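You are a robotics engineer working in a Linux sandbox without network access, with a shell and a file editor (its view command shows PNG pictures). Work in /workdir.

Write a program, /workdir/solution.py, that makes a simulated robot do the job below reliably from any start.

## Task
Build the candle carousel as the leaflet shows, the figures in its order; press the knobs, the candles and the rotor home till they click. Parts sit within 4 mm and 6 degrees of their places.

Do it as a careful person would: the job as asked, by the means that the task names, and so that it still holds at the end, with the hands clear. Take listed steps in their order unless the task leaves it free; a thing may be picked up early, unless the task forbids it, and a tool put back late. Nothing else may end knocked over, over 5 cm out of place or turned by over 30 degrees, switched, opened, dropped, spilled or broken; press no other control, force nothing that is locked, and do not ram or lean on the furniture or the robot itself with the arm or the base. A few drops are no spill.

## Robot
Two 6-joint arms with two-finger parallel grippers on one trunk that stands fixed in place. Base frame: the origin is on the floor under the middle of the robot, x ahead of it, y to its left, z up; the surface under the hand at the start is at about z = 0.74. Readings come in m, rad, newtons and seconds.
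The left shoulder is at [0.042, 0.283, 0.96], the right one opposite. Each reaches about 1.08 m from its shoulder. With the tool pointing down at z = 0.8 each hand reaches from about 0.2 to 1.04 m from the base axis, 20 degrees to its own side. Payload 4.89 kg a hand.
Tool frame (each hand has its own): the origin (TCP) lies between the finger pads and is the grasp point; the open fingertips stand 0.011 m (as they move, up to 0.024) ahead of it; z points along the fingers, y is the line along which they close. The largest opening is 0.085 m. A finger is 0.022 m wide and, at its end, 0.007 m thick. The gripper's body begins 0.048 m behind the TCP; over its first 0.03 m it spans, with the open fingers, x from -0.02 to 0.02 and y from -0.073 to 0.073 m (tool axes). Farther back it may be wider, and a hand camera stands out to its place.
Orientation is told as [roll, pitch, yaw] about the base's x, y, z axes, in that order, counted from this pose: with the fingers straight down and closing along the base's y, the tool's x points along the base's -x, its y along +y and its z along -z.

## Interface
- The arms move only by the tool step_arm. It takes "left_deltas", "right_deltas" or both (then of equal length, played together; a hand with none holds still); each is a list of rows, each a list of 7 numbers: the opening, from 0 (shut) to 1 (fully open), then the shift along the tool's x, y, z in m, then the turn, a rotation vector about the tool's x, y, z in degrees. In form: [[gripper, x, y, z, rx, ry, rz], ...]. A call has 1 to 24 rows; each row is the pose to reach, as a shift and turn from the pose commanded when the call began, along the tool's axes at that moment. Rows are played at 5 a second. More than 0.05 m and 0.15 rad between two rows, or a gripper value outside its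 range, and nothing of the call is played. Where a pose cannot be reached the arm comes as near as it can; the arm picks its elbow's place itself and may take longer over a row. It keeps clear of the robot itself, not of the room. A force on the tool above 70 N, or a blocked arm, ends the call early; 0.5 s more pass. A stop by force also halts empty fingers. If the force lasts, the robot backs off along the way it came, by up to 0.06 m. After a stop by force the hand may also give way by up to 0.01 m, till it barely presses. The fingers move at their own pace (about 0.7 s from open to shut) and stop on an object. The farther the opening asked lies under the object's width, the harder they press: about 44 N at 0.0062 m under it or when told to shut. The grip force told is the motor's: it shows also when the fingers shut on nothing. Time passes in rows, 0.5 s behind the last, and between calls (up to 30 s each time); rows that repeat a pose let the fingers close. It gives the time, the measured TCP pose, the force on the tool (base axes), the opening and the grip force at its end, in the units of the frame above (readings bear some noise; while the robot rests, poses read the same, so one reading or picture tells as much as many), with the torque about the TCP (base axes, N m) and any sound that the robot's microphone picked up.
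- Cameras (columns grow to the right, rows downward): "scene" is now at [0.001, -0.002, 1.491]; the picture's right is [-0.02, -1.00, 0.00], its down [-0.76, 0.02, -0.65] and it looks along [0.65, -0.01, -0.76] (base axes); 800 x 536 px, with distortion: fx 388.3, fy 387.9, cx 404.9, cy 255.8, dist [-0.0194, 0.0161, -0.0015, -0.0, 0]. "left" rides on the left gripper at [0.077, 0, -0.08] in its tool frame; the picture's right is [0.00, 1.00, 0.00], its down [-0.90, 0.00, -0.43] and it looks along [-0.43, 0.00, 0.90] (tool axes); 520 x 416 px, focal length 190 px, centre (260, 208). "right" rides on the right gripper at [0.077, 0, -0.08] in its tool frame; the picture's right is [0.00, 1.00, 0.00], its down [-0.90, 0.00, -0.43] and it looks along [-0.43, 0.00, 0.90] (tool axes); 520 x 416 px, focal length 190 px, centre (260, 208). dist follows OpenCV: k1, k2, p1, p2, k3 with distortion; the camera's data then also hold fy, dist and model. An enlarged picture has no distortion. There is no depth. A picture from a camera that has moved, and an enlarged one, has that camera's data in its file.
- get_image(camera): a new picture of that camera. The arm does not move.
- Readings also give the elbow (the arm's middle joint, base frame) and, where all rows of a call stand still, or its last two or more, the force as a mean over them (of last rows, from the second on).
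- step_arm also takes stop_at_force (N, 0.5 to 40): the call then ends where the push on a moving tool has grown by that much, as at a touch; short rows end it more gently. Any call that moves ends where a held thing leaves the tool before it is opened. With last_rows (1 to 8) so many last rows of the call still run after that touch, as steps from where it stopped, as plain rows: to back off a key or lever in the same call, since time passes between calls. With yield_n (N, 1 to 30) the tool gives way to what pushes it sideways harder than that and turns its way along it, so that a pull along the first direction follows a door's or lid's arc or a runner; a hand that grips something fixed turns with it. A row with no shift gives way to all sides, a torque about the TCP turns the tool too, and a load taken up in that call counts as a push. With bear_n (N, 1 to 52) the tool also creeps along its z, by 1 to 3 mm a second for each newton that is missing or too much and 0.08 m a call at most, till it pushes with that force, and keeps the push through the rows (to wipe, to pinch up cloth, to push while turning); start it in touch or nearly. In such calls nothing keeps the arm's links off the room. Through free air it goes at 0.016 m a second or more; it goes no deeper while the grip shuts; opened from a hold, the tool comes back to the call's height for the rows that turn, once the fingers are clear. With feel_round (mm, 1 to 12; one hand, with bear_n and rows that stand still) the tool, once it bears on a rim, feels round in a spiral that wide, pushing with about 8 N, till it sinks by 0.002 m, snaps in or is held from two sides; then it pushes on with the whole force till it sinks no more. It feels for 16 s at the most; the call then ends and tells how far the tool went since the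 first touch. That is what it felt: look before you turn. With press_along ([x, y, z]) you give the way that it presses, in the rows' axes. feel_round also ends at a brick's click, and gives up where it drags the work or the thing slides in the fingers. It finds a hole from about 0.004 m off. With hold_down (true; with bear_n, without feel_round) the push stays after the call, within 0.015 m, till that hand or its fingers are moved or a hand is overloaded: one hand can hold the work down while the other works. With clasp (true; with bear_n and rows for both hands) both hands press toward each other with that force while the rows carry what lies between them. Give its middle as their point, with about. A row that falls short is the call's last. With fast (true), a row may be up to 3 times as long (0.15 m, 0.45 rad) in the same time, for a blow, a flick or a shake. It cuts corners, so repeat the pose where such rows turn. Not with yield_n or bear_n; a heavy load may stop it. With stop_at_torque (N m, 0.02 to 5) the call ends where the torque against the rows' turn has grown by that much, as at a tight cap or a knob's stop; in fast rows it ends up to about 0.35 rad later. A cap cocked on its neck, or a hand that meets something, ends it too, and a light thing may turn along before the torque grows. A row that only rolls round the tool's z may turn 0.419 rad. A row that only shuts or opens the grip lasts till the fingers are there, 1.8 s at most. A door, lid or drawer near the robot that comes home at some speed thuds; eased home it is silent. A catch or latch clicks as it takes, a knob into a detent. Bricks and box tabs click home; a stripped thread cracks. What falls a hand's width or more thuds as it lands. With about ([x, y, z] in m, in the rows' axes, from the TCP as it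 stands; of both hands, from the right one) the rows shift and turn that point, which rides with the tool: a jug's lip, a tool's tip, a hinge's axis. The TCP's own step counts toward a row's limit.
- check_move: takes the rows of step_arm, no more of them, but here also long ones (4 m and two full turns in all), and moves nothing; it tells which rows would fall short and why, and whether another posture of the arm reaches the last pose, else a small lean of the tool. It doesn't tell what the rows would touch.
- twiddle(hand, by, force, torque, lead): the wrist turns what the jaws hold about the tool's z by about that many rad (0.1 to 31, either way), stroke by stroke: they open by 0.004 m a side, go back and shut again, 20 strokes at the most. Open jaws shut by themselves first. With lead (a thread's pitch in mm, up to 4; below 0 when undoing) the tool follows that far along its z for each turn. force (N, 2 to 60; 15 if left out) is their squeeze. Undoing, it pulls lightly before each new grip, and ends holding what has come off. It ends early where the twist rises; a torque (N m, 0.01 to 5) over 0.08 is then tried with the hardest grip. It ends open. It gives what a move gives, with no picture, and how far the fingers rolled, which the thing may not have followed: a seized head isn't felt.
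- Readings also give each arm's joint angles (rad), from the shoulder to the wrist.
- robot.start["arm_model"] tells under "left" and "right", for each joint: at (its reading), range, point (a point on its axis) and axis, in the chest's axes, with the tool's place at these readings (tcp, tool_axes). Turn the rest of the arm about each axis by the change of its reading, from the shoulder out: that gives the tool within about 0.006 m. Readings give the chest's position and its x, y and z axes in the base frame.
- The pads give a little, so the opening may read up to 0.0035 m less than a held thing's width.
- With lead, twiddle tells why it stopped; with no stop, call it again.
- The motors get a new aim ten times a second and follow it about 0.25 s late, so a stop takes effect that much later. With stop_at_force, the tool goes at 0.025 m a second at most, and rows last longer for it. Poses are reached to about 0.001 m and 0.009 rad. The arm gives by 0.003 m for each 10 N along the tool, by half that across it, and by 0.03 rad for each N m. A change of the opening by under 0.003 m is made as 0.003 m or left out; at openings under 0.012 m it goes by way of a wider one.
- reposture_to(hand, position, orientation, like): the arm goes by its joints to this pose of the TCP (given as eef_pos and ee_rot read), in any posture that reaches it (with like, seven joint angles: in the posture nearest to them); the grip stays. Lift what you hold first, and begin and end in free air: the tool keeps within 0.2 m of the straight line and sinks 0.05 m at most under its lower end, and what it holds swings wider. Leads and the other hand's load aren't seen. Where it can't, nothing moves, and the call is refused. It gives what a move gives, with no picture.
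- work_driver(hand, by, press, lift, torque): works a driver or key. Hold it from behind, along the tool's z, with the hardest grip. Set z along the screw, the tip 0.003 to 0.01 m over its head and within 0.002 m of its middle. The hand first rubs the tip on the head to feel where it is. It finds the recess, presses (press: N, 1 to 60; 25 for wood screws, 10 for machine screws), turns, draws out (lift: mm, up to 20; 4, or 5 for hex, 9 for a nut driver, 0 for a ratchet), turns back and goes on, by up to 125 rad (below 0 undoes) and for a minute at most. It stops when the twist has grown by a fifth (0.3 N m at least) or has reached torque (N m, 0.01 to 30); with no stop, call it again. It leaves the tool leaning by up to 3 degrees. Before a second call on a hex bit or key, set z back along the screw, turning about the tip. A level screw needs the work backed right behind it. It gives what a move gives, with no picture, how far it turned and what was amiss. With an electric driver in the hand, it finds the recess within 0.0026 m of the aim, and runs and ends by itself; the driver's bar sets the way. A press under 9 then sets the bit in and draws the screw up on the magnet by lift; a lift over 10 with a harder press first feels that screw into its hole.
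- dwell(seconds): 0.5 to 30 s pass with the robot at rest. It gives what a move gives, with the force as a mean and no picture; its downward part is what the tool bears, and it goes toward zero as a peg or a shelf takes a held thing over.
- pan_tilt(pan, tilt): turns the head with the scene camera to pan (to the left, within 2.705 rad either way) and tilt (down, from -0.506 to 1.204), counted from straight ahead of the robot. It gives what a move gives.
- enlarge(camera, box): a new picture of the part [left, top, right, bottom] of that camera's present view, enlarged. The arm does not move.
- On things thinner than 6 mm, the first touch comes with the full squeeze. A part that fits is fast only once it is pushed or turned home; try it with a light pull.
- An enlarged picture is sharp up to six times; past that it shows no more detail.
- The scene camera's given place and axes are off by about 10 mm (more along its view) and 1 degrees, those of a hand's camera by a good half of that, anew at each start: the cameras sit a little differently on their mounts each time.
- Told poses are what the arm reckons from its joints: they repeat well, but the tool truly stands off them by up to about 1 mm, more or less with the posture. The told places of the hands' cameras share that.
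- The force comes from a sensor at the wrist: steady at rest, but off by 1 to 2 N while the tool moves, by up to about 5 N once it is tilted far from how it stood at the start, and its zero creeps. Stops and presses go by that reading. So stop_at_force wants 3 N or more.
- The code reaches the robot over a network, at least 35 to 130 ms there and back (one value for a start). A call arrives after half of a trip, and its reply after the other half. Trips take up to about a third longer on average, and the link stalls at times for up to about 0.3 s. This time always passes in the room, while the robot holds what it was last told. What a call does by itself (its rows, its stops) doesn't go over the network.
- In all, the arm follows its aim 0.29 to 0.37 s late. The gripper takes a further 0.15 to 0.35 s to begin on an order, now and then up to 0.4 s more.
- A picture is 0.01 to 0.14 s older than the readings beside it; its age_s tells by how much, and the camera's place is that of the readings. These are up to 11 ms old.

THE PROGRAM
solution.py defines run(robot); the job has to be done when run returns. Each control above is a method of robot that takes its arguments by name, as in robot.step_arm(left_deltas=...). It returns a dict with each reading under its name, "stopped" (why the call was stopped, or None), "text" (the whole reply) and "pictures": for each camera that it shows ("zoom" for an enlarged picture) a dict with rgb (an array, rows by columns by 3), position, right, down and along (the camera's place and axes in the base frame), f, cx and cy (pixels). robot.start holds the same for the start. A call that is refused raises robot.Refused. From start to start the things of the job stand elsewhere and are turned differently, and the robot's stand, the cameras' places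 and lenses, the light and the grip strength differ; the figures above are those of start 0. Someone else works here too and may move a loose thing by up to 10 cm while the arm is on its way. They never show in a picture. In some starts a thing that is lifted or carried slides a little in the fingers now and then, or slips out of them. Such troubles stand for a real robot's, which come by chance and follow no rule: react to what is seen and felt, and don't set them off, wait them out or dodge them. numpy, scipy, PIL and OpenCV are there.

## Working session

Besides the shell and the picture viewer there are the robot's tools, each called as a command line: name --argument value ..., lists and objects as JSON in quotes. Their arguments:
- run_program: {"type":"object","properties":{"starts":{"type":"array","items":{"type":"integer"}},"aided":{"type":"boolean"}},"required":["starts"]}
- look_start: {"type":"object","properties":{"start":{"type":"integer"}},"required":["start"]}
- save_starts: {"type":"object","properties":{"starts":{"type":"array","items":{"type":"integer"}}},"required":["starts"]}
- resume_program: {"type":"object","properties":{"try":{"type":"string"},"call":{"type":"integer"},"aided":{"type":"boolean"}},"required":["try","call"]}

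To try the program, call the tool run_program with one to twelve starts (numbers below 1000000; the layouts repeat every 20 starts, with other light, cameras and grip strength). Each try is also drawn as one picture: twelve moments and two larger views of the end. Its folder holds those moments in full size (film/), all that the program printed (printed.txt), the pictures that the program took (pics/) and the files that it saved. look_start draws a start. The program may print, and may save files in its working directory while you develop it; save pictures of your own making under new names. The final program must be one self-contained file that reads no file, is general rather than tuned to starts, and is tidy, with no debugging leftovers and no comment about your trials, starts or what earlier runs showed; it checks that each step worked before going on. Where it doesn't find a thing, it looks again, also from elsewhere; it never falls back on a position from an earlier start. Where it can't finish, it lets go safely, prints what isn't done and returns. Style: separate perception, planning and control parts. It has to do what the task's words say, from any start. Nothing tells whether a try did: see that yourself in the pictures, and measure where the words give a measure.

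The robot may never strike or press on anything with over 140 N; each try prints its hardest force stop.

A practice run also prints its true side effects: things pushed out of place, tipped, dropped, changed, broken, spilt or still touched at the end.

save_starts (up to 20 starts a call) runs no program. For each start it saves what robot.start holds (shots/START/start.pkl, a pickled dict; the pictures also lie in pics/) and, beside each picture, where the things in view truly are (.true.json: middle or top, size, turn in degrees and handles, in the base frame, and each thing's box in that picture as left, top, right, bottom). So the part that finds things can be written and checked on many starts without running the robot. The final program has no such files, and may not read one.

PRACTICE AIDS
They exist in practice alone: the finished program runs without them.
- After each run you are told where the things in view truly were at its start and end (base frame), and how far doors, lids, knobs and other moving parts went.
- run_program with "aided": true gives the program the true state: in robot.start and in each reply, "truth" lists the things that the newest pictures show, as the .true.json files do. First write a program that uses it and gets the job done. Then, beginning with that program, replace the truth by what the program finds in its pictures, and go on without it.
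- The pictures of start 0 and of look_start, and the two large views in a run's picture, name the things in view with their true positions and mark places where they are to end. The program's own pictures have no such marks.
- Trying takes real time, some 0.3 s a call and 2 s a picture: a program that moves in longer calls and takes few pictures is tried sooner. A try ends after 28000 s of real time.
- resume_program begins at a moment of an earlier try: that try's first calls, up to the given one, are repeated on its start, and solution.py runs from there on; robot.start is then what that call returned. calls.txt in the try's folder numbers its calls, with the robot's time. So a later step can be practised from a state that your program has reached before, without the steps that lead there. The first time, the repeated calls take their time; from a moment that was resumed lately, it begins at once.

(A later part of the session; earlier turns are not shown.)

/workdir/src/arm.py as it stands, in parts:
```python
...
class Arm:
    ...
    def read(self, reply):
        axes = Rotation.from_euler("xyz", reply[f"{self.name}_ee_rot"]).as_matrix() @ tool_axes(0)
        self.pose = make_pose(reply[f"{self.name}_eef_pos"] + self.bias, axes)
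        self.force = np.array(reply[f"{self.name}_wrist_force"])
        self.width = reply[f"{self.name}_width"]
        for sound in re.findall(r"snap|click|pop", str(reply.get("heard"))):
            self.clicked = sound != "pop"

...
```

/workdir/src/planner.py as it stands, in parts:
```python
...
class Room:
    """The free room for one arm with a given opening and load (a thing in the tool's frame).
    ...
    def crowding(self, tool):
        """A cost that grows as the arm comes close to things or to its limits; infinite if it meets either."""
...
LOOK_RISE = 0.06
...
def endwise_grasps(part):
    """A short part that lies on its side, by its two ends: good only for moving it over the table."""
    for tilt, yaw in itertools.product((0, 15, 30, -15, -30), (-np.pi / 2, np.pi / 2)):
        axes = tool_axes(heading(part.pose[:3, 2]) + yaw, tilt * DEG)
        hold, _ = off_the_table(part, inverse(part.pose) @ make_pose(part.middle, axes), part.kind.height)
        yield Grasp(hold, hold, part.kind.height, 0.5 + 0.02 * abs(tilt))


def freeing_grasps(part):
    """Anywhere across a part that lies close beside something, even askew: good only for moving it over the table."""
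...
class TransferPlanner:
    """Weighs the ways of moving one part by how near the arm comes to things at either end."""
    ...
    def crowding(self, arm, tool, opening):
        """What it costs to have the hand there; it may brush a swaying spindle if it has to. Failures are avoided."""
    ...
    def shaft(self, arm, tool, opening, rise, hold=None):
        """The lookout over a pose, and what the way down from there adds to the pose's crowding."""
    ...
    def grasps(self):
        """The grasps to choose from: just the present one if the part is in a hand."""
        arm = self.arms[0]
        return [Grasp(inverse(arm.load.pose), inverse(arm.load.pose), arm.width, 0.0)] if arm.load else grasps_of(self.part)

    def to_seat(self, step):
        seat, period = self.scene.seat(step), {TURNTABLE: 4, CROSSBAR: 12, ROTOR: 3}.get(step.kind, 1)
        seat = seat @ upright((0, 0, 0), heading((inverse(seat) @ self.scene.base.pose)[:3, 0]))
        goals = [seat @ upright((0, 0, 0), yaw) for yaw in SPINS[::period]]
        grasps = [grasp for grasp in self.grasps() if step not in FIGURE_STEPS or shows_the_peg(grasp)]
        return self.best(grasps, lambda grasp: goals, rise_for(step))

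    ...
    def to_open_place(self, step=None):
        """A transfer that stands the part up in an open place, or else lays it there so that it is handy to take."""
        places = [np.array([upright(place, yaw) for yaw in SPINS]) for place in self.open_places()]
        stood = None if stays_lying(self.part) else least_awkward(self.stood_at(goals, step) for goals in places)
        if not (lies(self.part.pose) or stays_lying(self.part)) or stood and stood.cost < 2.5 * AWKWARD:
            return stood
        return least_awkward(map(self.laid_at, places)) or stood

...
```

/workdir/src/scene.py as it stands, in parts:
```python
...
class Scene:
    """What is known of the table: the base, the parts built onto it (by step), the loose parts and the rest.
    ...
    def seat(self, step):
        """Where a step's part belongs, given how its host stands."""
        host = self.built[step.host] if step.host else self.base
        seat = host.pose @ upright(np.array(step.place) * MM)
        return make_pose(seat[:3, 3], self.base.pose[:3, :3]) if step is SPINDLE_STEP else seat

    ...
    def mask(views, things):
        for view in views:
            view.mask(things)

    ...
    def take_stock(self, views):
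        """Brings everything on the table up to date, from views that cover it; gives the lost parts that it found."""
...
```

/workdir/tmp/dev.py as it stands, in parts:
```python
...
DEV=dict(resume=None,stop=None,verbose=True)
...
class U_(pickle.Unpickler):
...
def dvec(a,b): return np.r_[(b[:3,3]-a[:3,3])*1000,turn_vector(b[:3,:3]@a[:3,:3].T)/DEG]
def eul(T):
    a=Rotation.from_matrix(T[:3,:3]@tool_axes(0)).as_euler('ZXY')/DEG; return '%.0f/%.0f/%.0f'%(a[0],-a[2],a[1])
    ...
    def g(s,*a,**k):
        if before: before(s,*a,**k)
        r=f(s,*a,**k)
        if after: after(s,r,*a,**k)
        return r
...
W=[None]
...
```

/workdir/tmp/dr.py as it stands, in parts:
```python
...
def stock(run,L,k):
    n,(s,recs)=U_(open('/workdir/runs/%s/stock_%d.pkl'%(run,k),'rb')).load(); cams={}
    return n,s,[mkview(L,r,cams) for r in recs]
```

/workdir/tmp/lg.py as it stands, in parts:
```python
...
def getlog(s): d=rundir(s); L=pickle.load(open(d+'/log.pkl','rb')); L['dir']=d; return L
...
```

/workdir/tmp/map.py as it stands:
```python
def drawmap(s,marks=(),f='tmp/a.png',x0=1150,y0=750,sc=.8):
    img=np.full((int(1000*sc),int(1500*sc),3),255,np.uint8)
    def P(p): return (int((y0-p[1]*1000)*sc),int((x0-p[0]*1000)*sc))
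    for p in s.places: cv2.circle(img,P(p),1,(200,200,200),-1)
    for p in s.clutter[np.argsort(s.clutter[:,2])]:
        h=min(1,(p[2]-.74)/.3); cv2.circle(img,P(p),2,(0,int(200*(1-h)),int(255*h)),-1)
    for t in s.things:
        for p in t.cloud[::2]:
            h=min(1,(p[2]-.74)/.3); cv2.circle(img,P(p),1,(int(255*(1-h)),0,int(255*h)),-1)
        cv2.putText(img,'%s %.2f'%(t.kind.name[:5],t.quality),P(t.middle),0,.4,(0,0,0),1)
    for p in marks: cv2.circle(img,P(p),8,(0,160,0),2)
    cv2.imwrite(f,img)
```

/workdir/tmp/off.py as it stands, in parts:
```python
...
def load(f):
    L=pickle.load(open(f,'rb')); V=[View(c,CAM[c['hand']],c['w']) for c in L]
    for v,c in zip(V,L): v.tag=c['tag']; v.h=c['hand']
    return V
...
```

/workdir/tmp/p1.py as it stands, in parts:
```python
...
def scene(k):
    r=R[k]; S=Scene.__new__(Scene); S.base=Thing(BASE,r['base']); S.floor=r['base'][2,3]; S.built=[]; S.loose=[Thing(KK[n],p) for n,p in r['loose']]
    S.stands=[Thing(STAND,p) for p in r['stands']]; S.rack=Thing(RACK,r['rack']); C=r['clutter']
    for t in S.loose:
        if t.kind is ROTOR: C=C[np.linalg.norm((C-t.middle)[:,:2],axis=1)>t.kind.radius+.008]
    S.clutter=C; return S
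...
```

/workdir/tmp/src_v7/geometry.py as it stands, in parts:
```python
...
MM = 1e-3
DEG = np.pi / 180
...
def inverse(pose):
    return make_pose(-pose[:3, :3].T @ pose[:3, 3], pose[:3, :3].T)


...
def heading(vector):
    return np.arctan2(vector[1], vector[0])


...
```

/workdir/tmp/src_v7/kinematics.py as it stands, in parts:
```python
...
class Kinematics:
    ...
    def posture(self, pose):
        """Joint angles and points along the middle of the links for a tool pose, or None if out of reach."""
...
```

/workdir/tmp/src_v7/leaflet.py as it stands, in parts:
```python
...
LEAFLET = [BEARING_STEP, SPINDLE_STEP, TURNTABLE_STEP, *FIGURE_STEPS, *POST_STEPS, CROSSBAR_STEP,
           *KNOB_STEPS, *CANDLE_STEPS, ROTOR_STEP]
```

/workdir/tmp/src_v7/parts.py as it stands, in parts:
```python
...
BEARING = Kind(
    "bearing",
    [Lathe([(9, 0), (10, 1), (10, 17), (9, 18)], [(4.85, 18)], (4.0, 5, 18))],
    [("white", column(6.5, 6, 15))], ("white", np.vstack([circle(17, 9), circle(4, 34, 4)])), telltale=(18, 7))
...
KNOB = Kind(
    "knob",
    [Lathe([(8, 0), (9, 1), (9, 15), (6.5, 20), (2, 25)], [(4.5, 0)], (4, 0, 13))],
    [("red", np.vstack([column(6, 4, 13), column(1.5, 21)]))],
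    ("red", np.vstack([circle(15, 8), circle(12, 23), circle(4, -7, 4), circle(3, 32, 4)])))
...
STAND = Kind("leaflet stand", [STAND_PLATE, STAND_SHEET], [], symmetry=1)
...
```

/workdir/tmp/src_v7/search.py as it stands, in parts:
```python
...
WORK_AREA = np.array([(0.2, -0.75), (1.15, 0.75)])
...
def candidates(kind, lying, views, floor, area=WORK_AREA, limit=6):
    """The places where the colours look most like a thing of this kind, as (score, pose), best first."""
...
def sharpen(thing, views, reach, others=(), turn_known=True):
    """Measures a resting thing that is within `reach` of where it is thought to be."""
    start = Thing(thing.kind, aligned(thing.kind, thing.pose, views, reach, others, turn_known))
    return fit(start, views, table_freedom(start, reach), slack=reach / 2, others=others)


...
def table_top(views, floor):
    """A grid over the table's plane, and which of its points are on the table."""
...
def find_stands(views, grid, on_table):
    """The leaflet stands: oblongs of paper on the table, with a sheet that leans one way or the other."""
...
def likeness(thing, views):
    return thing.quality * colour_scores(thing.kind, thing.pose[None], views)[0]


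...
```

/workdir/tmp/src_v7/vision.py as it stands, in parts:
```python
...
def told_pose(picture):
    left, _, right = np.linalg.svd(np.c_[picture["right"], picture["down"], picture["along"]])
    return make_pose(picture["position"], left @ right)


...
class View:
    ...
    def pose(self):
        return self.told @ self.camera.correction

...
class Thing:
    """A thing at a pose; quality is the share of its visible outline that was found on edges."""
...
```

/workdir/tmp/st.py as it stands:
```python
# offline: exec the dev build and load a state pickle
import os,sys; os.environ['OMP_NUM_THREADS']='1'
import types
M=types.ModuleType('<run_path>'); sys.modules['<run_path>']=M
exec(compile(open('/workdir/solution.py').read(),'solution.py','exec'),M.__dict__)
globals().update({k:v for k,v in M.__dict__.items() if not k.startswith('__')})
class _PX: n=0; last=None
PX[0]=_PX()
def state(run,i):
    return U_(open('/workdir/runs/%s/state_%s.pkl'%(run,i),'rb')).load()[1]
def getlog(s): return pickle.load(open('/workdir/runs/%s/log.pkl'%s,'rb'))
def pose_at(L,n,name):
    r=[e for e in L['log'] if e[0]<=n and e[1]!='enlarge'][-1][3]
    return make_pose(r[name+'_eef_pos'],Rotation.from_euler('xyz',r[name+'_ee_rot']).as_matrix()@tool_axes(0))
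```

View /workdir/tmp/a.png

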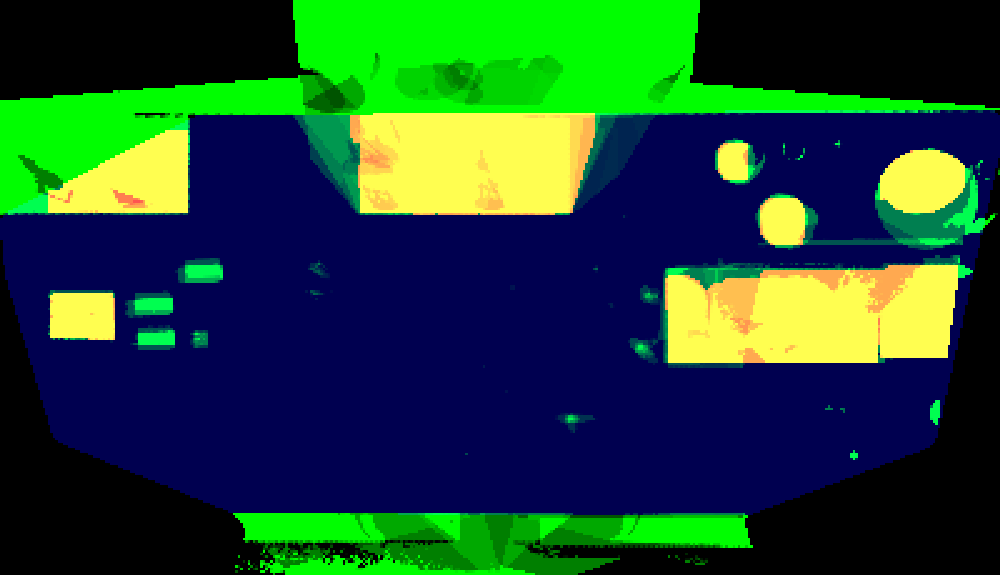

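```bash
cd /workdir; cat > tmp/b2.py <<'E'
exec(open('/workdir/tmp/dr.py').read())
DEV['verbose']=False
run='031_start41'; L=getlog(run)
for k in range(2,16):
    n,(s,recs)=U_(open('/workdir/runs/%s/stock_%d.pkl'%(run,k),'rb')).load()
    print(k,n,len(recs),[((t.pose[:3,3]*1000).round().tolist(),round(heading(t.pose[:3,0])/DEG),round(float(t.quality),2)) for t in s.stands])
for k in (1,2):
    n,s,views=stock(run,L,k)
    grid,on=table_top(views,s.floor); s.stands=find_stands(views,grid,on)
    s.mask(views,[t for t in s.things if t.kind is not BEARING]); print('floor',s.floor)
    for sc,rough in candidates(BEARING,False,views,s.floor,WORK_AREA,8):
        th=sharpen(Thing(BEARING,rough),views,6*MM,s.stands,False)
        print(k,round(float(sc),2),(rough[:3,3]*1000).round(),'q%.2f'%th.quality,'like %.2f'%likeness(th,views),(th.pose[:3,3]*1000).round())
E
python tmp/b2.py
```

```text
2 116 28 [([915.0, 69.0, 742.0], 0, 0.89), ([615.0, -541.0, 748.0], -180, 0.8)]
3 191 28 [([915.0, 70.0, 741.0], 0, 0.76)]
4 266 28 [([914.0, 69.0, 742.0], 0, 0.72)]
5 335 28 [([914.0, 70.0, 741.0], 0, 0.76)]
6 413 28 [([915.0, 69.0, 740.0], 0, 0.75)]
7 491 28 [([914.0, 70.0, 741.0], 0, 0.74)]
8 579 28 [([915.0, 70.0, 739.0], 0, 0.78)]
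9 657 28 [([914.0, 69.0, 742.0], 0, 0.73)]
10 955 26 [([915.0, 70.0, 740.0], 0, 0.78)]
11 1186 25 [([915.0, 69.0, 740.0], 0, 0.76)]
12 1234 25 [([914.0, 70.0, 741.0], 0, 0.8)]
13 1286 25 [([914.0, 70.0, 740.0], 0, 0.79)]
14 1334 25 [([914.0, 69.0, 741.0], 0, 0.73)]
15 1382 25 [([914.0, 70.0, 741.0], 0, 0.77)]
floor 0.739980031550146
1 0.6 [ 551. -282.  740.] q0.49 like 0.23 [ 555. -278.  740.]
1 0.59 [ 953. -459.  740.] q0.51 like 0.27 [ 949. -455.  739.]
1 0.58 [707. 612. 740.] q0.66 like 0.33 [705. 608. 742.]
1 0.57 [578. 705. 740.] q0.75 like 0.37 [576. 701. 742.]
1 0.55 [644. 711. 740.] q0.73 like 0.37 [642. 706. 742.]
1 0.52 [ 338. -702.  740.] q0.71 like 0.17 [ 341. -697.  740.]
1 0.51 [692. 612. 740.] q0.60 like 0.31 [692. 611. 740.]
1 0.51 [629. 708. 740.] q0.67 like 0.35 [627. 707. 741.]
floor 0.739980031550146
2 0.68 [ 653. -297.  740.] q0.65 like 0.44 [ 651. -296.  741.]
2 0.58 [ 944. -453.  740.] q0.55 like 0.29 [ 939. -449.  741.]
2 0.49 [ 335. -699.  740.] q0.69 like 0.19 [ 337. -693.  740.]
2 0.49 [1025.  672.  740.] q0.50 like 0.24 [1027.  669.  740.]
2 0.48 [824. 660. 740.] q0.55 like 0.22 [826. 665. 741.]
2 0.44 [ 767. -591.  740.] q0.48 like 0.12 [ 773. -585.  740.]
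2 0.42 [1019. -540.  740.] q0.19 like 0.03 [1022. -534.  740.]
2 0.42 [644. 708. 740.] q0.57 like 0.26 [644. 706. 742.]
```

```bash
cd /workdir; python - <<'E'
import json,glob,numpy as np
for k in range(20):
    T={}
    for f in glob.glob('/workdir/shots/%d/pics/*.true.json'%k):
        for t in json.load(open(f))['things']: T[(t['name'],tuple(t['centre']))]=t
    b=[t for t in T.values() if t['name']=='carousel base'][0]['centre']
    P=np.array([t['centre'] for t in T.values()])
    d=np.linalg.norm((P-b)[:,:2],axis=1)
    print(k,b[:2],len(P),'maxd %.2f'%d.max(),list(T)[d.argmax()][0],'x',P[:,0].min(),P[:,0].max(),'y',P[:,1].min(),P[:,1].max())
E
cat > tmp/b3.py <<'E'
exec(open('/workdir/tmp/dr.py').read())
import glob
for d in sorted(glob.glob('/workdir/runs/03[01]_*')):
    run=os.path.basename(d)
    n,(s,recs)=U_(open(d+'/stock_1.pkl','rb')).load()
    j=state(run,1) if os.path.exists(d+'/state_1.pkl') else state(run,0)
    out=[]
    for a in j.arms:
        c=[r['corr'] for r in recs if np.allclose(r['mount'],a.camera.mount)][0]
        out.append(dvec(c,a.camera.correction))
    print(run,*out)
E
python tmp/b3.py
```

```text
0 [0.595, 0.048] 16 maxd 0.37 carousel post x 0.405 0.758 y -0.284 0.251
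1 [0.423, 0.051] 16 maxd 0.51 post knob x 0.409 0.867 y -0.296 0.306
2 [0.541, 0.015] 16 maxd 0.56 wooden snowman x 0.541 0.928 y -0.397 0.259
3 [0.663, 0.089] 16 maxd 0.39 wooden snowman x 0.471 0.818 y -0.267 0.322
4 [0.655, -0.077] 16 maxd 0.42 wooden gnome x 0.429 0.97 y -0.4 0.204
5 [0.622, -0.033] 16 maxd 0.36 wooden gnome x 0.421 0.81 y -0.367 0.225
6 [0.495, -0.097] 16 maxd 0.50 wooden gnome x 0.495 0.931 y -0.379 0.137
7 [0.518, -0.02] 16 maxd 0.51 wooden fir x 0.518 0.866 y -0.394 0.227
8 [0.585, -0.07] 16 maxd 0.37 wooden gnome x 0.355 0.848 y -0.298 0.249
9 [0.669, 0.036] 16 maxd 0.46 wooden fir x 0.521 0.861 y -0.381 0.235
10 [0.657, 0.017] 16 maxd 0.41 post knob x 0.465 0.931 y -0.324 0.28
11 [0.593, -0.048] 16 maxd 0.40 wooden fir x 0.431 0.876 y -0.428 0.231
12 [0.713, -0.038] 16 maxd 0.37 carousel post x 0.486 0.865 y -0.383 0.256
13 [0.663, 0.076] 16 maxd 0.42 wooden gnome x 0.458 0.923 y -0.271 0.35
14 [0.566, -0.091] 16 maxd 0.39 wooden fir x 0.394 0.856 y -0.417 0.201
15 [0.615, 0.072] 16 maxd 0.37 wooden gnome x 0.412 0.848 y -0.26 0.319
16 [0.629, -0.038] 16 maxd 0.41 spindle bearing x 0.437 0.847 y -0.389 0.191
17 [0.699, -0.045] 16 maxd 0.38 wooden gnome x 0.532 0.945 y -0.353 0.262
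18 [0.604, 0.074] 16 maxd 0.36 post knob x 0.392 0.776 y -0.245 0.297
19 [0.668, -0.019] 16 maxd 0.34 post knob x 0.417 0.825 y -0.319 0.193
030_start34 [-0.3  0.8 -1.   0.1 -0.  -0. ] [-0.3 -0.6  0.1 -0.   0.  -0.1]
030_start35 [ 1.1  0.7 -1.1  0.  -0.2  0. ] [ 0.1 -0.8  0.7 -0.2  0.1 -0.1]
030_start36 [ 1.1  0.4 -0.9  0.  -0.2 -0. ] [ 1.7 -1.4 -0.1 -0.2 -0.  -0.1]
030_start37 [ 1.6 -1.1 -0.8 -0.2 -0.1 -0. ] [ 0.3 -0.8  0.5  0.1  0.  -0.1]
030_start38 [ 0.2  0.3 -1.5  0.1  0.3 -0.5] [-0.8 -1.8 -0.8 -0.1  0.1 -0.1]
030_start39 [-1.  -0.   0.9  0.   0.   0.2] [-1.1 -0.8  0.7  0.1 -0.   0.1]
031_start34 [ 0.4  0.9 -0.8  0.1 -0.  -0.1] [ 0.2 -0.7  0.5 -0.1 -0.1  0.1]
031_start37 [ 1.5 -1.   0.6 -0.1 -0.1  0.2] [-0.2 -1.5  0.2 -0.   0.  -0.1]
031_start40 [ 0.7 -0.8 -0.7 -0.1  0.  -0. ] [-0.1 -1.7 -1.1 -0.1  0.1 -0.2]
031_start41 [-3.3 -2.8  1.9  0.   0.2  0.7] [-0.2 -0.4  0.8  0.   0.2 -0.1]
031_start50 [-0.  -0.8 -0.3  0.  -0.1  0.1] [-1.9  0.3  0.8  0.1  0.2 -0.1]
031_start51 [-1.3 -0.  -0.5  0.1  0.1 -0. ] [-0.5  0.4  0.8  0.1  0.  -0.1]
031_start52 [-0.2  0.9 -0.8 -0.1 -0.3  0.3] [ 2.4 -1.3 -0.4 -0.2 -0.4  0.2]
031_start53 [ 1.  -0.5 -1.3 -0.1  0.1 -0.3] [-0.1 -2.9 -0.4 -0.2 -0.  -0.1]
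```

```bash
cd /workdir; cat > tmp/b4.py <<'E'
exec(open('/workdir/tmp/dr.py').read())
exec(open('/workdir/tmp/map.py').read())
DEV['verbose']=False
j=state('031_start41',9); s=j.scene; W[0]=j
step=LEAFLET[9]
import time
for part in [p for p in s.loose if p.kind is KNOB]:
    print('knob',(part.middle*1000).round(),heading(part.pose[:3,2])/DEG,part.quality)
    pl=TransferPlanner(j.arms,s,part)
    gs=pl.grasps()
    for arm in j.arms:
        c=np.array([pl.crowding(arm,part.pose@g.pick,g.opening) for g in gs]); print(arm.name,len(gs),np.isfinite(c).sum(),np.sort(c)[:5])
    for st in (LEAFLET[9],LEAFLET[10]):
        t=time.time(); r=pl.to_seat(st); print(' seat',s.seat(st)[:3,3]*1000,r and (r.arm.name,r.cost),time.time()-t)
    t=time.time(); r=pl.to_open_place(step); print(' open',r and (r.arm.name,r.cost,r.goal[:3,3]*1000),time.time()-t)
drawmap(s)
E
python tmp/b4.py; ls -la runs/031_start41/state_9.pkl runs/031_start41/state_r*.pkl | awk '{print $8,$9}'; sed -n '845,900p' runs/031_start41/full.txt | cut -c1-200
```

```text
knob [ 867. -203.  748.] 77.73651553811804 0.8513651299167817
right 42 0 [inf inf inf inf inf]
left 42 0 [inf inf inf inf inf]
 seat [383.7 114.7 894.3] None 0.003004312515258789
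 seat [461.6 -11.5 894.4] None 0.0029327869415283203
 open None 0.3341825008392334
knob [ 775. -168.  752.] 0.3965034835974878 0.801849337042128
right 42 7 [0.  0.1 0.1 2.6 3.9]
left 42 4 [0.  0.  2.5 2.6 inf]
 seat [383.7 114.7 894.3] ('left', np.float64(4.872475359690251)) 0.24306011199951172
 seat [461.6 -11.5 894.4] ('left', np.float64(4.898351333339691)) 0.3792612552642822
 open ('right', np.float64(2.4294609770068027), array([667.5,  80. , 749. ])) 0.44797348976135254
08:26 runs/031_start41/state_9.pkl
07:46 runs/031_start41/state_r1.pkl
08:20 runs/031_start41/state_r10.pkl
08:21 runs/031_start41/state_r11.pkl
08:22 runs/031_start41/state_r12.pkl
08:23 runs/031_start41/state_r13.pkl
08:25 runs/031_start41/state_r14.pkl
08:26 runs/031_start41/state_r15.pkl
07:49 runs/031_start41/state_r2.pkl
07:51 runs/031_start41/state_r3.pkl
07:53 runs/031_start41/state_r4.pkl
07:56 runs/031_start41/state_r5.pkl
07:58 runs/031_start41/state_r6.pkl
08:02 runs/031_start41/state_r7.pkl
08:04 runs/031_start41/state_r8.pkl
08:13 runs/031_start41/state_r9.pkl
Trouble: there is no way to get at the knob.
[1151]   fit#660 sharpen base q0.92 [-0.3 -0.4 -0.   0.   0.  -0. ]
[1151]   fit#661 measure_seated spindle q0.86 [ 0.9 -0.2  0.  -1.4 -0.1 -0. ]
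[1151]   fit#662 measure_seated turntable q0.79 [-0.   0.2 -0.   0.1 -1.7  0.1]
[1151]   fit#663 measure_seated post q0.85 [ 0.   0.3  0.   0.2 -0.  -0. ]
[1151]   fit#664 measure_seated post q0.82 [ 0.5  0.4  0.   0.  -0.2  0. ]
[1151]   fit#665 measure_seated crossbar q0.83 [ 0.1  0.4 -0.1 -0.  -0.2  0.1]
[1186]  recovered; loose:  []
[1186] STEP 9 knob 
Trouble: there is no way to get at the knob.
[1199]   fit#666 sharpen base q0.94 [0.6 0.6 0.  0.  0.  0.1]
[1199]   fit#667 measure_seated spindle q0.64 [ 0.1 -0.5 -0.  -0.1 -0.6  0. ]
[1199]   fit#668 measure_seated turntable q0.89 [ 1.   0.7  0.  -0.1  0.8  0. ]
[1199]   fit#669 measure_seated post q0.92 [-0.   0.6  0.   0.   0.2 -0. ]
[1199]   fit#670 measure_seated post q0.87 [ 0.1  0.2  0.  -0.1  0.1 -0. ]
[1199]   fit#671 measure_seated crossbar q0.73 [ 0.6  0.  -0.1 -0.1  0.1 -0.1]
[1234]  recovered; loose:  []
[1234] STEP 9 knob 
[1234]  plan knob right pick 80/-10/-15 place 75/-10/0 cost 105.7 STAGING
[1238]   fit#672 measure_resting knob q0.75 [ 0.1  0.1 -0.1 -0.3  0.1  0.3]
Trouble: there is no way to get at the knob.
[1251]   fit#673 sharpen base q0.95 [-0.  -0.1  0.2  0.  -0.   0. ]
[1251]   fit#674 measure_seated spindle q0.78 [ 1.1  0.2  0.  -1.2  0.  -0. ]
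[1251]   fit#675 measure_seated turntable q0.88 [-1.2 -1.1  0.   0.8 -0.2  0. ]
[1251]   fit#676 measure_seated post q0.89 [ 0.1  0.5 -0.   0.1  0.2 -0. ]
[1251]   fit#677 measure_seated post q0.86 [ 0.1  0.1  0.  -0.1  0.1 -0. ]
[1251]   fit#678 measure_seated crossbar q0.75 [-0.  -0.  -0.1 -0.2  0.1 -0. ]
[1286]  recovered; loose:  []
[1286] STEP 9 knob 
Trouble: there is no way to get at the knob.
[1299]   fit#679 sharpen base q0.95 [ 0.1  0.1 -0.3 -0.   0.  -0. ]
[1299]   fit#680 measure_seated spindle q0.88 [ 0.9 -0.1  0.  -1.4  0.2  0. ]
[1299]   fit#681 measure_seated turntable q0.89 [ 0.1  0.2 -0.   0.4 -0.3  0. ]
[1299]   fit#682 measure_seated post q0.89 [-0.1  0.5 -0.  -0.   0.2 -0. ]
[1299]   fit#683 measure_seated post q0.88 [ 0.   0.2 -0.  -0.1  0.2  0. ]
[1299]   fit#684 measure_seated crossbar q0.80 [ 0.1 -0.1 -0.1 -0.1  0.1 -0. ]
[1334]  recovered; loose:  []
[1334] STEP 9 knob 
Trouble: there is no way to get at the knob.
[1347]   fit#685 sharpen base q0.95 [ 0.  -0.1  0.1  0.   0.  -0. ]
[1347]   fit#686 measure_seated spindle q0.79 [ 0.9  0.2  0.  -1.1  0.1 -0. ]
[1347]   fit#687 measure_seated turntable q0.88 [-0.  -0.2 -0.  -0.1  0.2  0. ]
[1347]   fit#688 measure_seated post q0.90 [-0.   0.5 -0.   0.   0.1 -0. ]
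[1347]   fit#689 measure_seated post q0.87 [ 0.2  0.2  0.  -0.   0.1 -0. ]
[1347]   fit#690 measure_seated crossbar q0.75 [-0.2  0.3 -0.1 -0.2  0.4  0.1]
[1382]  recovered; loose:  []
[1382] STEP 9 knob 
Trouble: there is no way to get at the knob.
END t=2545 open ['knob', 'knob', 'candle', 'candle', 'candle', 'candle', 'rotor']
```

View /workdir/tmp/a.png

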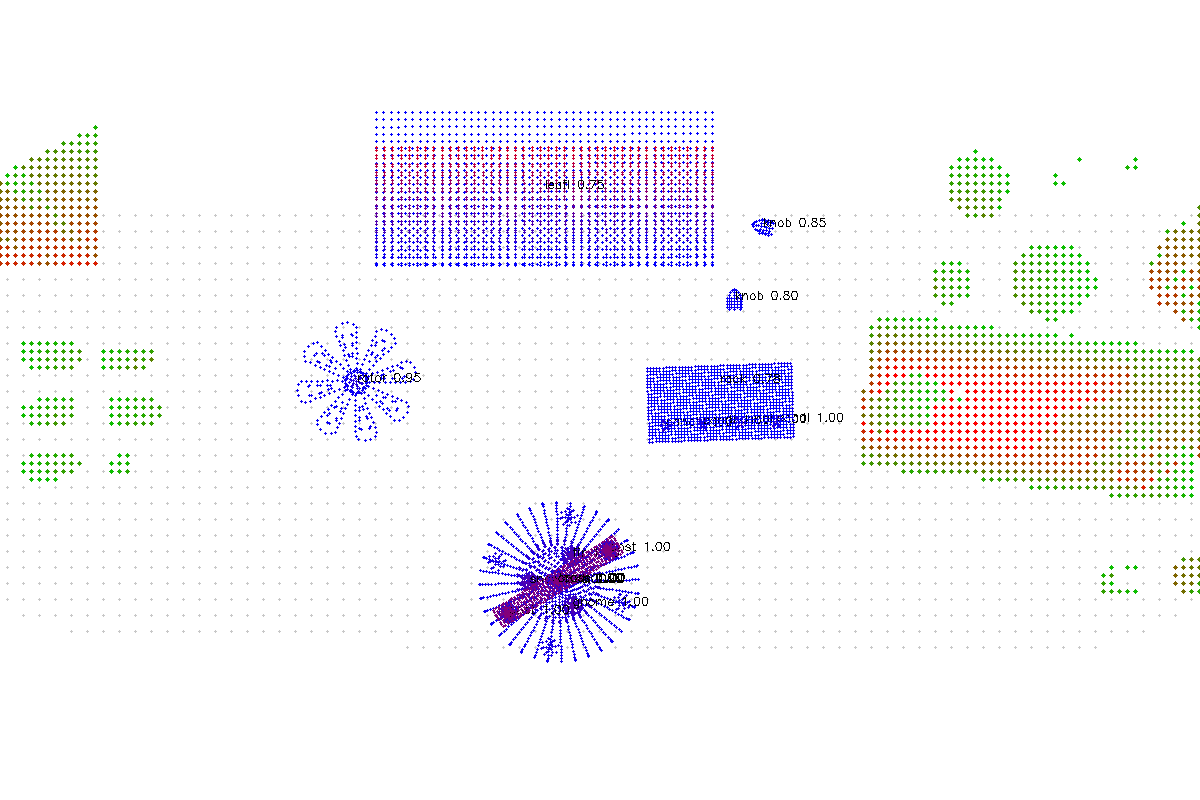

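```bash
cd /workdir; cat > tmp/b5.py <<'E'
exec(open('/workdir/tmp/dr.py').read())
DEV['verbose']=False
j=state('031_start41',9); s=j.scene; W[0]=j
part=[p for p in s.loose if p.kind is KNOB][0]
pl=TransferPlanner(j.arms,s,part)
for arm in j.arms:
  for g in pl.grasps():
    tool=part.pose@g.pick
    p=arm.kinematics.posture(tool)
    if p is None: print(arm.name,eul(tool),'unreach'); continue
    gaps=Room(pl.firm,s.floor,arm.kinematics,g.opening).gaps(tool,p[1],True)
    print(arm.name,eul(tool),'%.1f'%g.cost,np.minimum(gaps*1000,99).round().astype(int))
E
python tmp/b5.py
```

```text
right 78/-0/0 0.1 [ 38   7  99  94  54  68  42  54  47  45  37  42  25 -27]
right 78/-0/-8 1.0 [ 38   7  99  94  61  63  45  50  46  44  36  43  28 -33]
right 78/-0/8 1.0 [ 39   8  99  94  54  71  37  59  48  46  38  43  26 -19]
right 78/-0/-15 2.5 [ 38  10  99  97  57  59  43  48  45  44  32  34  34 -30]
right 78/-0/15 2.5 [ 39  11  99  96  54  75  33  52  50  47  38  44  29 -25]
right -102/0/0 0.5 [ 38  91   0   3  47  45  37  42  54  68  42  54  25 -27]
right -102/0/8 1.4 [ 38  91   0  14  46  44  36  43  61  63  45  50  28 -33]
right -102/0/-8 1.4 [ 39  92   0   0  48  46  38  43  54  71  37  59  26 -19]
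right -102/0/15 2.9 [ 38  92   2  26  45  44  32  34  57  59  43  48  34 -30]
right -102/0/-15 2.9 [ 39  93   0   4  50  47  38  44  54  75  33  52  29 -25]
right 78/-10/0 0.2 [23  0 99 72 53 63 38 36 41 39 27 31  4 -2]
right 78/-10/-8 1.1 [23  0 99 74 56 58 32 30 39 37 27 31  7 -1]
right 78/-10/8 1.1 [ 23   0  99  71  53  67  35  46  42  39  27  30   1 -10]
right 78/-10/-15 2.7 [ 23   1  99  77  52  53  29  28  38  36  27  32  15 -10]
right 78/-10/15 unreach
right -102/10/0 0.6 [23 72  0  0 41 39 27 31 53 63 38 36  4 -2]
right -102/10/8 1.5 [23 73  0  3 39 37 27 31 56 58 32 30  7 -1]
right -102/10/-8 1.5 [ 23  71   0   0  42  39  27  30  53  67  35  46   1 -10]
right -102/10/15 3.1 [ 23  74   0  15  38  36  27  32  52  53  29  28  15 -10]
right -102/10/-15 unreach
right 78/-20/0 0.3 [ 5  0 79 47 51 60 32 26 36 33 14 18  0 -4]
right 78/-20/-8 1.3 [ 3  0 82 53 53 54 23 12 34 31 14 20  0 10]
right 78/-20/8 1.3 [  3   0  78  44  51  63  32  39  37  33  14  15   0 -26]
right 78/-20/-15 3.1 [ 3  0 87 58 48 48 16  8 32 29 15 21  2 11]
right 78/-20/15 unreach
right -102/20/0 0.7 [ 5 47  0  0 36 33 14 18 51 60 32 26  0 -4]
right -102/20/8 1.7 [ 3 50  0  0 34 31 14 20 53 54 23 12  0 10]
right -102/20/-8 1.7 [  3  46   3   1  37  33  14  15  51  63  32  39   0 -26]
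right -102/20/15 3.5 [ 3 55  0  2 32 29 15 21 48 48 16  8  2 11]
right -102/20/-15 unreach
right 78/-30/0 0.4 [  0   0  54  23  48  59  31  25  33  28   2   7   0 -16]
right 78/-30/-8 1.5 [ 0  0 58 33 51 52 21  9 30 25  1 10  0  5]
right 78/-30/8 unreach
right -102/30/0 0.8 [  0  22   3   0  33  28   2   7  48  59  31  25   0 -16]
right -102/30/8 1.9 [ 0 28  0  0 30 25  1 10 51 52 21  9  0  5]
right -102/30/-8 unreach
right 78/-45/0 unreach
right 78/-45/-8 unreach
right 78/-45/8 unreach
right -102/45/0 unreach
right -102/45/8 unreach
right -102/45/-8 unreach
left 78/-0/0 unreach
left 78/-0/-8 unreach
left 78/-0/8 unreach
left 78/-0/-15 unreach
left 78/-0/15 unreach
left -102/0/0 unreach
left -102/0/8 unreach
left -102/0/-8 unreach
left -102/0/15 unreach
left -102/0/-15 unreach
left 78/-10/0 unreach
left 78/-10/-8 unreach
left 78/-10/8 unreach
left 78/-10/-15 unreach
left 78/-10/15 unreach
left -102/10/0 unreach
left -102/10/8 unreach
left -102/10/-8 unreach
left -102/10/15 unreach
left -102/10/-15 unreach
left 78/-20/0 unreach
left 78/-20/-8 unreach
left 78/-20/8 unreach
left 78/-20/-15 unreach
left 78/-20/15 unreach
left -102/20/0 unreach
left -102/20/8 unreach
left -102/20/-8 unreach
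left -102/20/15 unreach
left -102/20/-15 unreach
left 78/-30/0 unreach
left 78/-30/-8 unreach
left 78/-30/8 unreach
left -102/30/0 unreach
left -102/30/8 unreach
left -102/30/-8 unreach
left 78/-45/0 unreach
left 78/-45/-8 unreach
left 78/-45/8 unreach
left -102/45/0 unreach
left -102/45/8 unreach
left -102/45/-8 unreach
```

```bash
cd /workdir; cat > tmp/b5.py <<'E'
exec(open('/workdir/tmp/dr.py').read())
DEV['verbose']=False
j=state('031_start41',9); s=j.scene; W[0]=j
part=[p for p in s.loose if p.kind is KNOB][0]
if len(sys.argv)>1:
    s0=U_(open('/workdir/runs/031_start41/stock_2.pkl','rb')).load()[1][0]; s.stands=s0.stands; s.clutter=s0.clutter
pl=TransferPlanner(j.arms,s,part)
arm=j.arms[0]
for g in list(endwise_grasps(part))+[g for g in freeing_grasps(part) if g.cost<1.5]:
    tool=part.pose@g.pick
    p=arm.kinematics.posture(tool)
    if p is None: continue
    gaps=Room(pl.firm,s.floor,arm.kinematics,g.opening).gaps(tool,p[1],True)
    if gaps.min()>-.005:
        print(arm.name,eul(tool),'%.1f'%g.cost,np.minimum(gaps*1000,99).round().astype(int),'%.1f'%pl.crowding(arm,tool,g.opening), pl.shaft(arm,tool,g.opening,LOOK_RISE)[1])
r=pl.to_open_place(LEAFLET[9]); print(r and (r.cost,eul(part.pose@r.grasp.pick)))
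E
python tmp/b5.py; echo; python tmp/b5.py 1
```

```text
right -102/20/0 0.8 [15 58  0  0 46 43 25 28 61 67 37 32  0 -2] inf nan
right 78/-20/0 0.8 [15  0 91 58 61 67 37 32 46 43 25 28  0 -2] inf nan
right -102/20/0 0.7 [ 6 49  0  0 38 34 15 20 53 61 33 26  0 -4] inf nan
right 78/-20/0 0.7 [ 6  0 81 49 53 61 33 26 38 34 15 20  0 -4] inf nan
None

right -12/-0/0 0.5 [18 52 65 63 77 83 42 67 35 34  5  0 25 39] inf nan
right 168/-0/0 0.5 [18 48 65 62 35 34  5  0 77 83 42 67 25 39] inf nan
right -12/15/0 0.8 [17 46 59 74 75 79 38 63 35 30  2  0 32 18] inf nan
right 168/15/0 0.8 [23 46 77 75 35 39 14  7 77 84 38 63 30 18] 1.3 inf
right -12/-15/0 0.8 [23 68 56 58 77 84 38 63 35 39 14  7 30 18] 0.7 inf
right 168/-15/0 0.8 [17 55 51 58 35 30  2  0 75 79 38 63 32 18] inf nan
right 78/-0/0 0.6 [47 17 99 99 64 75 42 64 56 55 42 52 34 44] 2.0 0.11999999999999988
right 78/0/15 0.9 [49 20 99 99 63 65 33 52 59 56 48 54 39 24] 0.1 0.11999999999999988
right 78/-0/-15 0.9 [47 18 99 99 66 67 50 58 54 53 32 35 41 19] 2.2 0.11999999999999988
right 93/-0/0 1.5 [50 16 99 99 59 70 42 55 61 57 42 58 34 44] 0.0 0.11999999999999988
right 63/-0/0 1.5 [38 15 99 99 69 83 42 67 51 48 33 42 34 44] 0.0 0.11999999999999988
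right -102/-0/0 0.6 [47 99  0  4 56 55 42 52 64 75 42 64 34 44] inf nan
right -102/-0/-15 0.9 [49 99  0 10 59 56 48 54 63 65 33 52 39 24] inf inf
right -102/-0/15 0.9 [47 99  4 28 54 53 32 35 66 67 50 58 41 19] 3.1 0.1499999999999999
right -87/-0/0 1.5 [50 99  0 15 61 57 42 58 59 70 42 55 34 44] inf nan
right -117/-0/0 1.5 [38 96  0  6 51 48 33 42 69 83 42 67 34 44] inf nan
right 78/20/0 0.8 [64 55 67 97 63 84 37 61 55 57 37 61 77 32] 0.0 0.1200000000000001
right -102/20/0 0.8 [14 57  0  0 46 43 24 27 60 67 37 32  0 -3] inf nan
right 78/-20/0 0.8 [14  0 90 57 60 67 37 32 46 43 24 27  0 -3] inf nan
right -102/-20/0 0.8 [64 82 14 52 55 57 37 61 63 84 37 61 77 32] 0.1 0.1200000000000001
right 78/-0/0 0.5 [38  7 99 94 54 68 42 55 47 45 36 42 25 39] 2.3 0.11999999999999988
right 78/0/15 0.8 [39 11 99 97 54 56 33 52 50 48 38 44 30 19] 0.4 0.1499999999999999
right 78/-0/-15 0.8 [38  9 99 97 58 59 43 48 45 44 32 34 33 20] 2.4 0.11999999999999988
right 93/-0/0 1.4 [41  6 99 92 50 64 42 46 52 52 42 51 25 39] 0.5 0.11999999999999988
right 63/-0/0 1.4 [29  6 99 92 60 75 42 64 42 39 24 33 25 39] 0.6 0.11999999999999988
right -102/-0/0 0.5 [38 91  0  1 47 45 36 42 54 68 42 55 25 39] inf nan
right -102/-0/-15 0.8 [39 94  0  5 50 48 38 44 54 56 33 52 30 19] inf inf
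right -102/-0/15 0.8 [38 92  2 26 45 44 32 34 58 59 43 48 33 20] 4.1 0.1499999999999999
right -87/-0/0 1.4 [41 91  0 13 52 52 42 51 50 64 42 46 25 39] inf nan
right -117/-0/0 1.4 [29 87  0  0 42 39 24 33 60 75 42 64 25 39] inf nan
right 78/20/0 0.7 [62 46 67 97 54 77 37 61 46 49 37 61 68 32] 0.0 0.1200000000000001
right -102/20/0 0.7 [ 5 48  0  0 37 34 15 19 51 61 33 27  0 -5] inf nan
right 78/-20/0 0.7 [ 5  0 80 48 51 61 33 27 37 34 15 19  0 -5] inf nan
right -102/-20/0 0.7 [62 82  6 43 46 49 37 61 54 77 37 61 68 32] 0.8 0.1200000000000001
right 78/-0/0 0.6 [28  0 99 84 45 62 42 46 38 36 27 33 16 32] inf nan
right 78/0/15 0.9 [30  3 99 87 45 46 33 52 41 39 29 35 21 14] 2.8 inf
right 78/-0/-15 0.9 [29  6 99 88 50 52 34 39 36 35 26 34 26 21] 2.7 0.1499999999999999
right 93/-0/0 1.5 [32  0 99 83 41 58 38 38 43 43 36 41 16 32] inf nan
right 63/-0/0 1.5 [20  0 99 83 51 69 42 55 32 30 15 24 16 32] inf nan
right -102/-0/0 0.6 [28 82  0  1 38 36 27 33 45 62 42 46 16 32] inf nan
right -102/-0/-15 0.9 [30 84  1  5 41 39 29 35 45 46 33 52 21 14] 5.8 inf
right -102/-0/15 0.9 [29 83  2 24 36 35 26 34 50 52 34 39 26 21] 4.5 0.1499999999999999
right -87/-0/0 1.5 [32 82  0 12 43 43 36 41 41 58 38 38 16 32] inf nan
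right -117/-0/0 1.5 [20 77  0  0 32 30 15 24 51 69 42 55 16 32] inf nan
right 78/20/0 0.8 [53 36 67 97 44 70 37 61 37 41 37 55 58 32] 0.0 0.1200000000000001
right -102/-20/0 0.8 [53 82  0 33 37 41 37 55 44 70 37 61 58 32] inf nan
(np.float64(2.6867919129344457), '78/-0/8')solution.py:1893: RuntimeWarning: invalid value encountered in scalar subtract
  self.known[key] = top, worst - self.crowding(arm, tool, opening) + 2 * way
solution.py:1893: RuntimeWarning: invalid value encountered in scalar subtract
  self.known[key] = top, worst - self.crowding(arm, tool, opening) + 2 * way
```

```bash
cd /workdir; cat > tmp/b6.py <<'E'
exec(open('/workdir/tmp/dr.py').read())
DEV['verbose']=False
run='031_start41'; L=getlog(run)
_sh=M.sharpen
def sh(*a,**k):
    r=_sh(*a,**k)
    if r.kind is STAND and r.quality>.5: print('   stand',(r.pose[:3,3]*1000).round(),round(heading(r.pose[:3,0])/DEG),round(r.quality,2))
    return r
M.sharpen=sh
for k in (2,3,4):
  n,s,views=stock(run,L,k)
  for vs in (views,views[-20:]):
    grid,on=table_top(vs,s.floor); print(k,len(vs))
    find_stands(vs,grid,on)
n,s,views=stock(run,L,1); j=state(run,1)
for v in views: v.camera.correction=[a.camera.correction for a in j.arms if np.allclose(a.camera.mount,v.camera.mount)][0]
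grid,on=table_top(views,s.floor); print('recal');find_stands(views,grid,on)
s2=Scene(j.scene.base); s2.take_stock(views)
for t in s2.loose: print(t.kind.name,(t.middle*1000).round(),round(t.quality,2))
E
python tmp/b6.py
```

```text
2 28
   stand [914.  70. 741.] 0 0.76
   stand [914.  70. 741.] 0 0.76
   stand [915.  70. 741.] 0 0.77
   stand [915.  70. 739.] 180 0.51
   stand [ 612. -539.  745.] 179 0.61
2 20
   stand [914.  70. 741.] 0 0.76
   stand [914.  70. 741.] 0 0.76
   stand [915.  70. 741.] 0 0.77
   stand [915.  70. 739.] 180 0.51
   stand [ 612. -539.  745.] 179 0.61
3 28
   stand [914.  70. 740.] 180 0.52
   stand [914.  69. 742.] 0 0.72
   stand [914.  69. 742.] 0 0.72
   stand [914.  70. 740.] 180 0.52
   stand [914.  58. 744.] 0 0.55
   stand [ 612. -539.  744.] 179 0.61
3 20
   stand [914.  70. 740.] 180 0.52
   stand [914.  69. 742.] 0 0.72
   stand [914.  69. 742.] 0 0.72
   stand [914.  70. 740.] 180 0.52
   stand [914.  58. 744.] 0 0.55
   stand [ 612. -539.  744.] 179 0.61
4 28
   stand [914.  70. 741.] 0 0.76
   stand [914.  70. 741.] 0 0.76
   stand [917.  73. 735.] 0 0.62
   stand [913.  33. 744.] 0 0.51
   stand [ 612. -539.  744.] 179 0.6
   stand [ 614. -542.  739.] 0 0.5
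   stand [ 614. -542.  739.] 0 0.5
   stand [ 612. -539.  744.] 179 0.6
4 20
   stand [914.  70. 741.] 0 0.76
   stand [914.  70. 741.] 0 0.76
   stand [917.  73. 735.] 0 0.62
   stand [913.  33. 744.] 0 0.51
   stand [ 612. -539.  744.] 179 0.6
   stand [ 614. -542.  739.] 0 0.5
   stand [ 614. -542.  739.] 0 0.5
   stand [ 612. -539.  744.] 179 0.6
recal
   stand [914.  70. 741.] 0 0.75
   stand [913.  70. 740.] 180 0.53
   stand [913.  70. 740.] 180 0.53
   stand [914.  70. 741.] 0 0.75
   stand [914.  70. 741.] 0 0.75
   stand [913.  70. 740.] 180 0.53
   stand [ 612. -539.  744.] 179 0.61
   stand [914.  70. 741.] 0 0.75
   stand [913.  70. 740.] 180 0.53
   stand [913.  70. 739.] 180 0.53
   stand [914.  70. 741.] 0 0.76
   stand [915.  70. 741.] 0 0.76
   stand [913.  70. 739.] 180 0.53
   stand [ 612. -539.  744.] 179 0.62
spindle [ 672. -149.  833.] 1.0
post [ 674. -218.  820.] 1.0
post [669. -80. 820.] 1.0
candle [ 623. -219.  779.] 1.0
candle [ 621. -173.  779.] 1.0
candle [ 619. -127.  779.] 1.0
candle [618. -82. 779.] 1.0
crossbar [684. 106. 746.] 0.87
rotor [672. 306. 761.] 0.9
turntable [489. 288. 753.] 0.78
gnome [ 543. -176.  768.] 0.66
fir [ 411. -140.  765.] 0.61
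snowman [ 546. -279.  764.] 0.56
knob [ 865. -206.  748.] 0.76
knob [ 775. -168.  749.] 0.65
bearing [ 652. -296.  749.] 0.68
```

```bash
cd /workdir; cat > tmp/b7.py <<'E'
exec(open('/workdir/tmp/dr.py').read())
import glob
for d in sorted(glob.glob('/workdir/runs/03[01]_*')):
    run=os.path.basename(d); L=getlog(run)
    F=[f for f in L['fits'] if f['who']=='cal']
    for f in F:
        print(run,'q%.2f'%f['q'],dvec(f['prior'],f['pose']),(f['pose'][:3,3]*1000).round(),[eul(told_pose(v['pic'])@inverse(v['mount'])) for v in f['views']])
E
python tmp/b7.py
```

```text
030_start34 q0.95 [-1. -0.  1. -0. -0. -0.] [566. -92. 740.] ['-60/20/0', '-0/-0/0', '0/35/-0', '60/10/-0', '120/20/-0']
030_start34 q0.96 [ 1.6  0.6 -1.   0.  -0.   0.1] [567. -91. 739.] ['60/20/-0', '0/-0/0', '-0/35/0', '-60/10/0', '-120/20/0']
030_start35 q0.96 [ 0.1 -0.2  0.9  0.   0.  -0.2] [614.  71. 740.] ['-60/20/-0', '0/-0/-0', '0/35/0', '60/10/-0', '120/20/0']
030_start35 q0.95 [ 1.   1.1 -1.5 -0.   0.   0.3] [615.  73. 739.] ['60/20/0', '-0/-0/-0', '-0/35/-0', '-60/10/0', '-120/20/0']
030_start36 q0.96 [ 0.3 -0.5  1.2  0.  -0.  -0.1] [630. -39. 740.] ['-60/20/-0', '-0/0/-0', '-0/35/-0', '60/10/0', '120/20/0']
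030_start36 q0.97 [-0.3  1.4 -1.2 -0.   0.   0.2] [629. -37. 739.] ['60/20/-0', '0/0/-0', '0/35/0', '-60/10/-0', '-120/20/0']
030_start37 q0.95 [ 0.8  0.8  0.1 -0.  -0.  -0. ] [700. -45. 741.] ['-60/20/0', '-0/-0/0', '0/35/0', '60/10/0', '120/20/-0']
030_start37 q0.96 [-1.4 -0.9 -1.4 -0.   0.   0.1] [698. -46. 739.] ['60/20/0', '0/0/-0', '-0/35/0', '-60/10/0', '-120/20/0']
030_start38 q0.95 [-0.9  1.2 -0.4  0.  -0.   0.6] [603.  75. 740.] ['-60/20/-0', '-0/0/-0', '-0/35/0', '60/10/0', '120/20/-0']
030_start38 q0.96 [ 0.9 -2.  -0.2  0.  -0.  -0.6] [604.  73. 740.] ['60/20/-0', '-0/0/-0', '0/35/-0', '-60/10/0', '-120/20/0']
030_start39 q0.96 [ 0.5 -0.5 -0.9  0.   0.  -0.2] [668. -19. 739.] ['-60/20/0', '-0/0/-0', '-0/35/-0', '60/10/-0', '120/20/-0']
030_start39 q0.96 [-0.6 -0.4 -0.4  0.   0.   0. ] [668. -19. 739.] ['60/20/0', '0/-0/-0', '-0/35/0', '-60/10/-0', '-120/20/-0']
031_start34 q0.95 [-0.9  0.1  0.9 -0.  -0.   0.1] [566. -92. 740.] ['-60/20/0', '-0/0/-0', '-0/35/-0', '60/10/0', '120/20/-0']
031_start34 q0.96 [ 1.4  0.4 -1.2 -0.   0.  -0.2] [567. -91. 739.] ['60/20/-0', '0/-0/-0', '-0/35/-0', '-60/10/0', '-120/20/0']
031_start37 q0.96 [ 1.   0.9 -0.6 -0.   0.  -0.2] [700. -45. 740.] ['-60/20/0', '-0/0/-0', '0/35/-0', '60/10/0', '120/20/-0']
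031_start37 q0.96 [-1.4 -1.  -0.7 -0.   0.   0.3] [698. -46. 739.] ['60/20/0', '0/0/-0', '-0/35/0', '-60/10/0', '-120/20/-0']
031_start40 q0.96 [-0.1  0.5 -0.1  0.  -0.   0.1] [596.  49. 740.] ['-60/20/0', '-0/0/-0', '0/35/0', '60/10/-0', '120/20/-0']
031_start40 q0.97 [-0.9 -1.2  0.1 -0.  -0.   0.1] [595.  48. 740.] ['60/20/-0', '-0/-0/-0', '-0/35/0', '-60/10/0', '-120/20/0']
031_start41 q0.97 [-2.   1.1  0.5 -0.  -0.  -0.6] [422.  51. 740.] ['-60/20/0', '-0/0/-0', '60/10/-0', '120/20/0']
031_start41 q0.96 [ 2.3 -0.5 -0.3  0.  -0.   0.8] [424.  50. 740.] ['60/20/-0', '-0/0/0', '-0/35/-0', '-60/10/-0', '-120/20/0']
031_start50 q0.95 [-0.6  0.2 -0.7  0.   0.  -0.1] [656.  17. 740.] ['-60/20/0', '-0/0/0', '0/35/0', '60/10/-0', '120/20/-0']
031_start50 q0.96 [ 1.7 -1.1 -0.2  0.   0.   0.2] [658.  16. 740.] ['60/20/0', '0/-0/-0', '-0/35/-0', '-60/10/-0', '-120/20/-0']
031_start51 q0.96 [-0.8 -0.8  0.1  0.   0.  -0. ] [592. -48. 740.] ['-60/20/-0', '-0/-0/0', '0/35/0', '60/10/-0', '120/20/-0']
031_start51 q0.96 [ 1.6  0.2 -0.1  0.   0.   0. ] [594. -48. 740.] ['60/20/0', '0/0/0', '-0/35/0', '-60/10/0', '-120/20/-0']
031_start52 q0.92 [ 0.2 -1.8  1.4 -0.   0.  -0.5] [713. -39. 741.] ['-60/20/-0', '0/-0/0', '-0/35/0', '60/10/-0', '120/20/-0']
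031_start52 q0.94 [ 0.1  3.  -1.4 -0.   0.   0.1] [714. -36. 739.] ['60/20/0', '-0/-0/-0', '-0/35/-0', '-60/10/-0', '-120/20/0']
031_start53 q0.94 [-0.1  0.9  0.1 -0.   0.   0.3] [663.  76. 740.] ['-60/20/-0', '-0/0/-0', '0/35/-0', '60/10/-0', '120/20/0']
031_start53 q0.95 [ 0.2 -1.3 -1.   0.  -0.  -0.3] [663.  75. 739.] ['60/20/0', '-0/-0/-0', '-0/35/0', '-60/10/0', '-120/20/-0']
```

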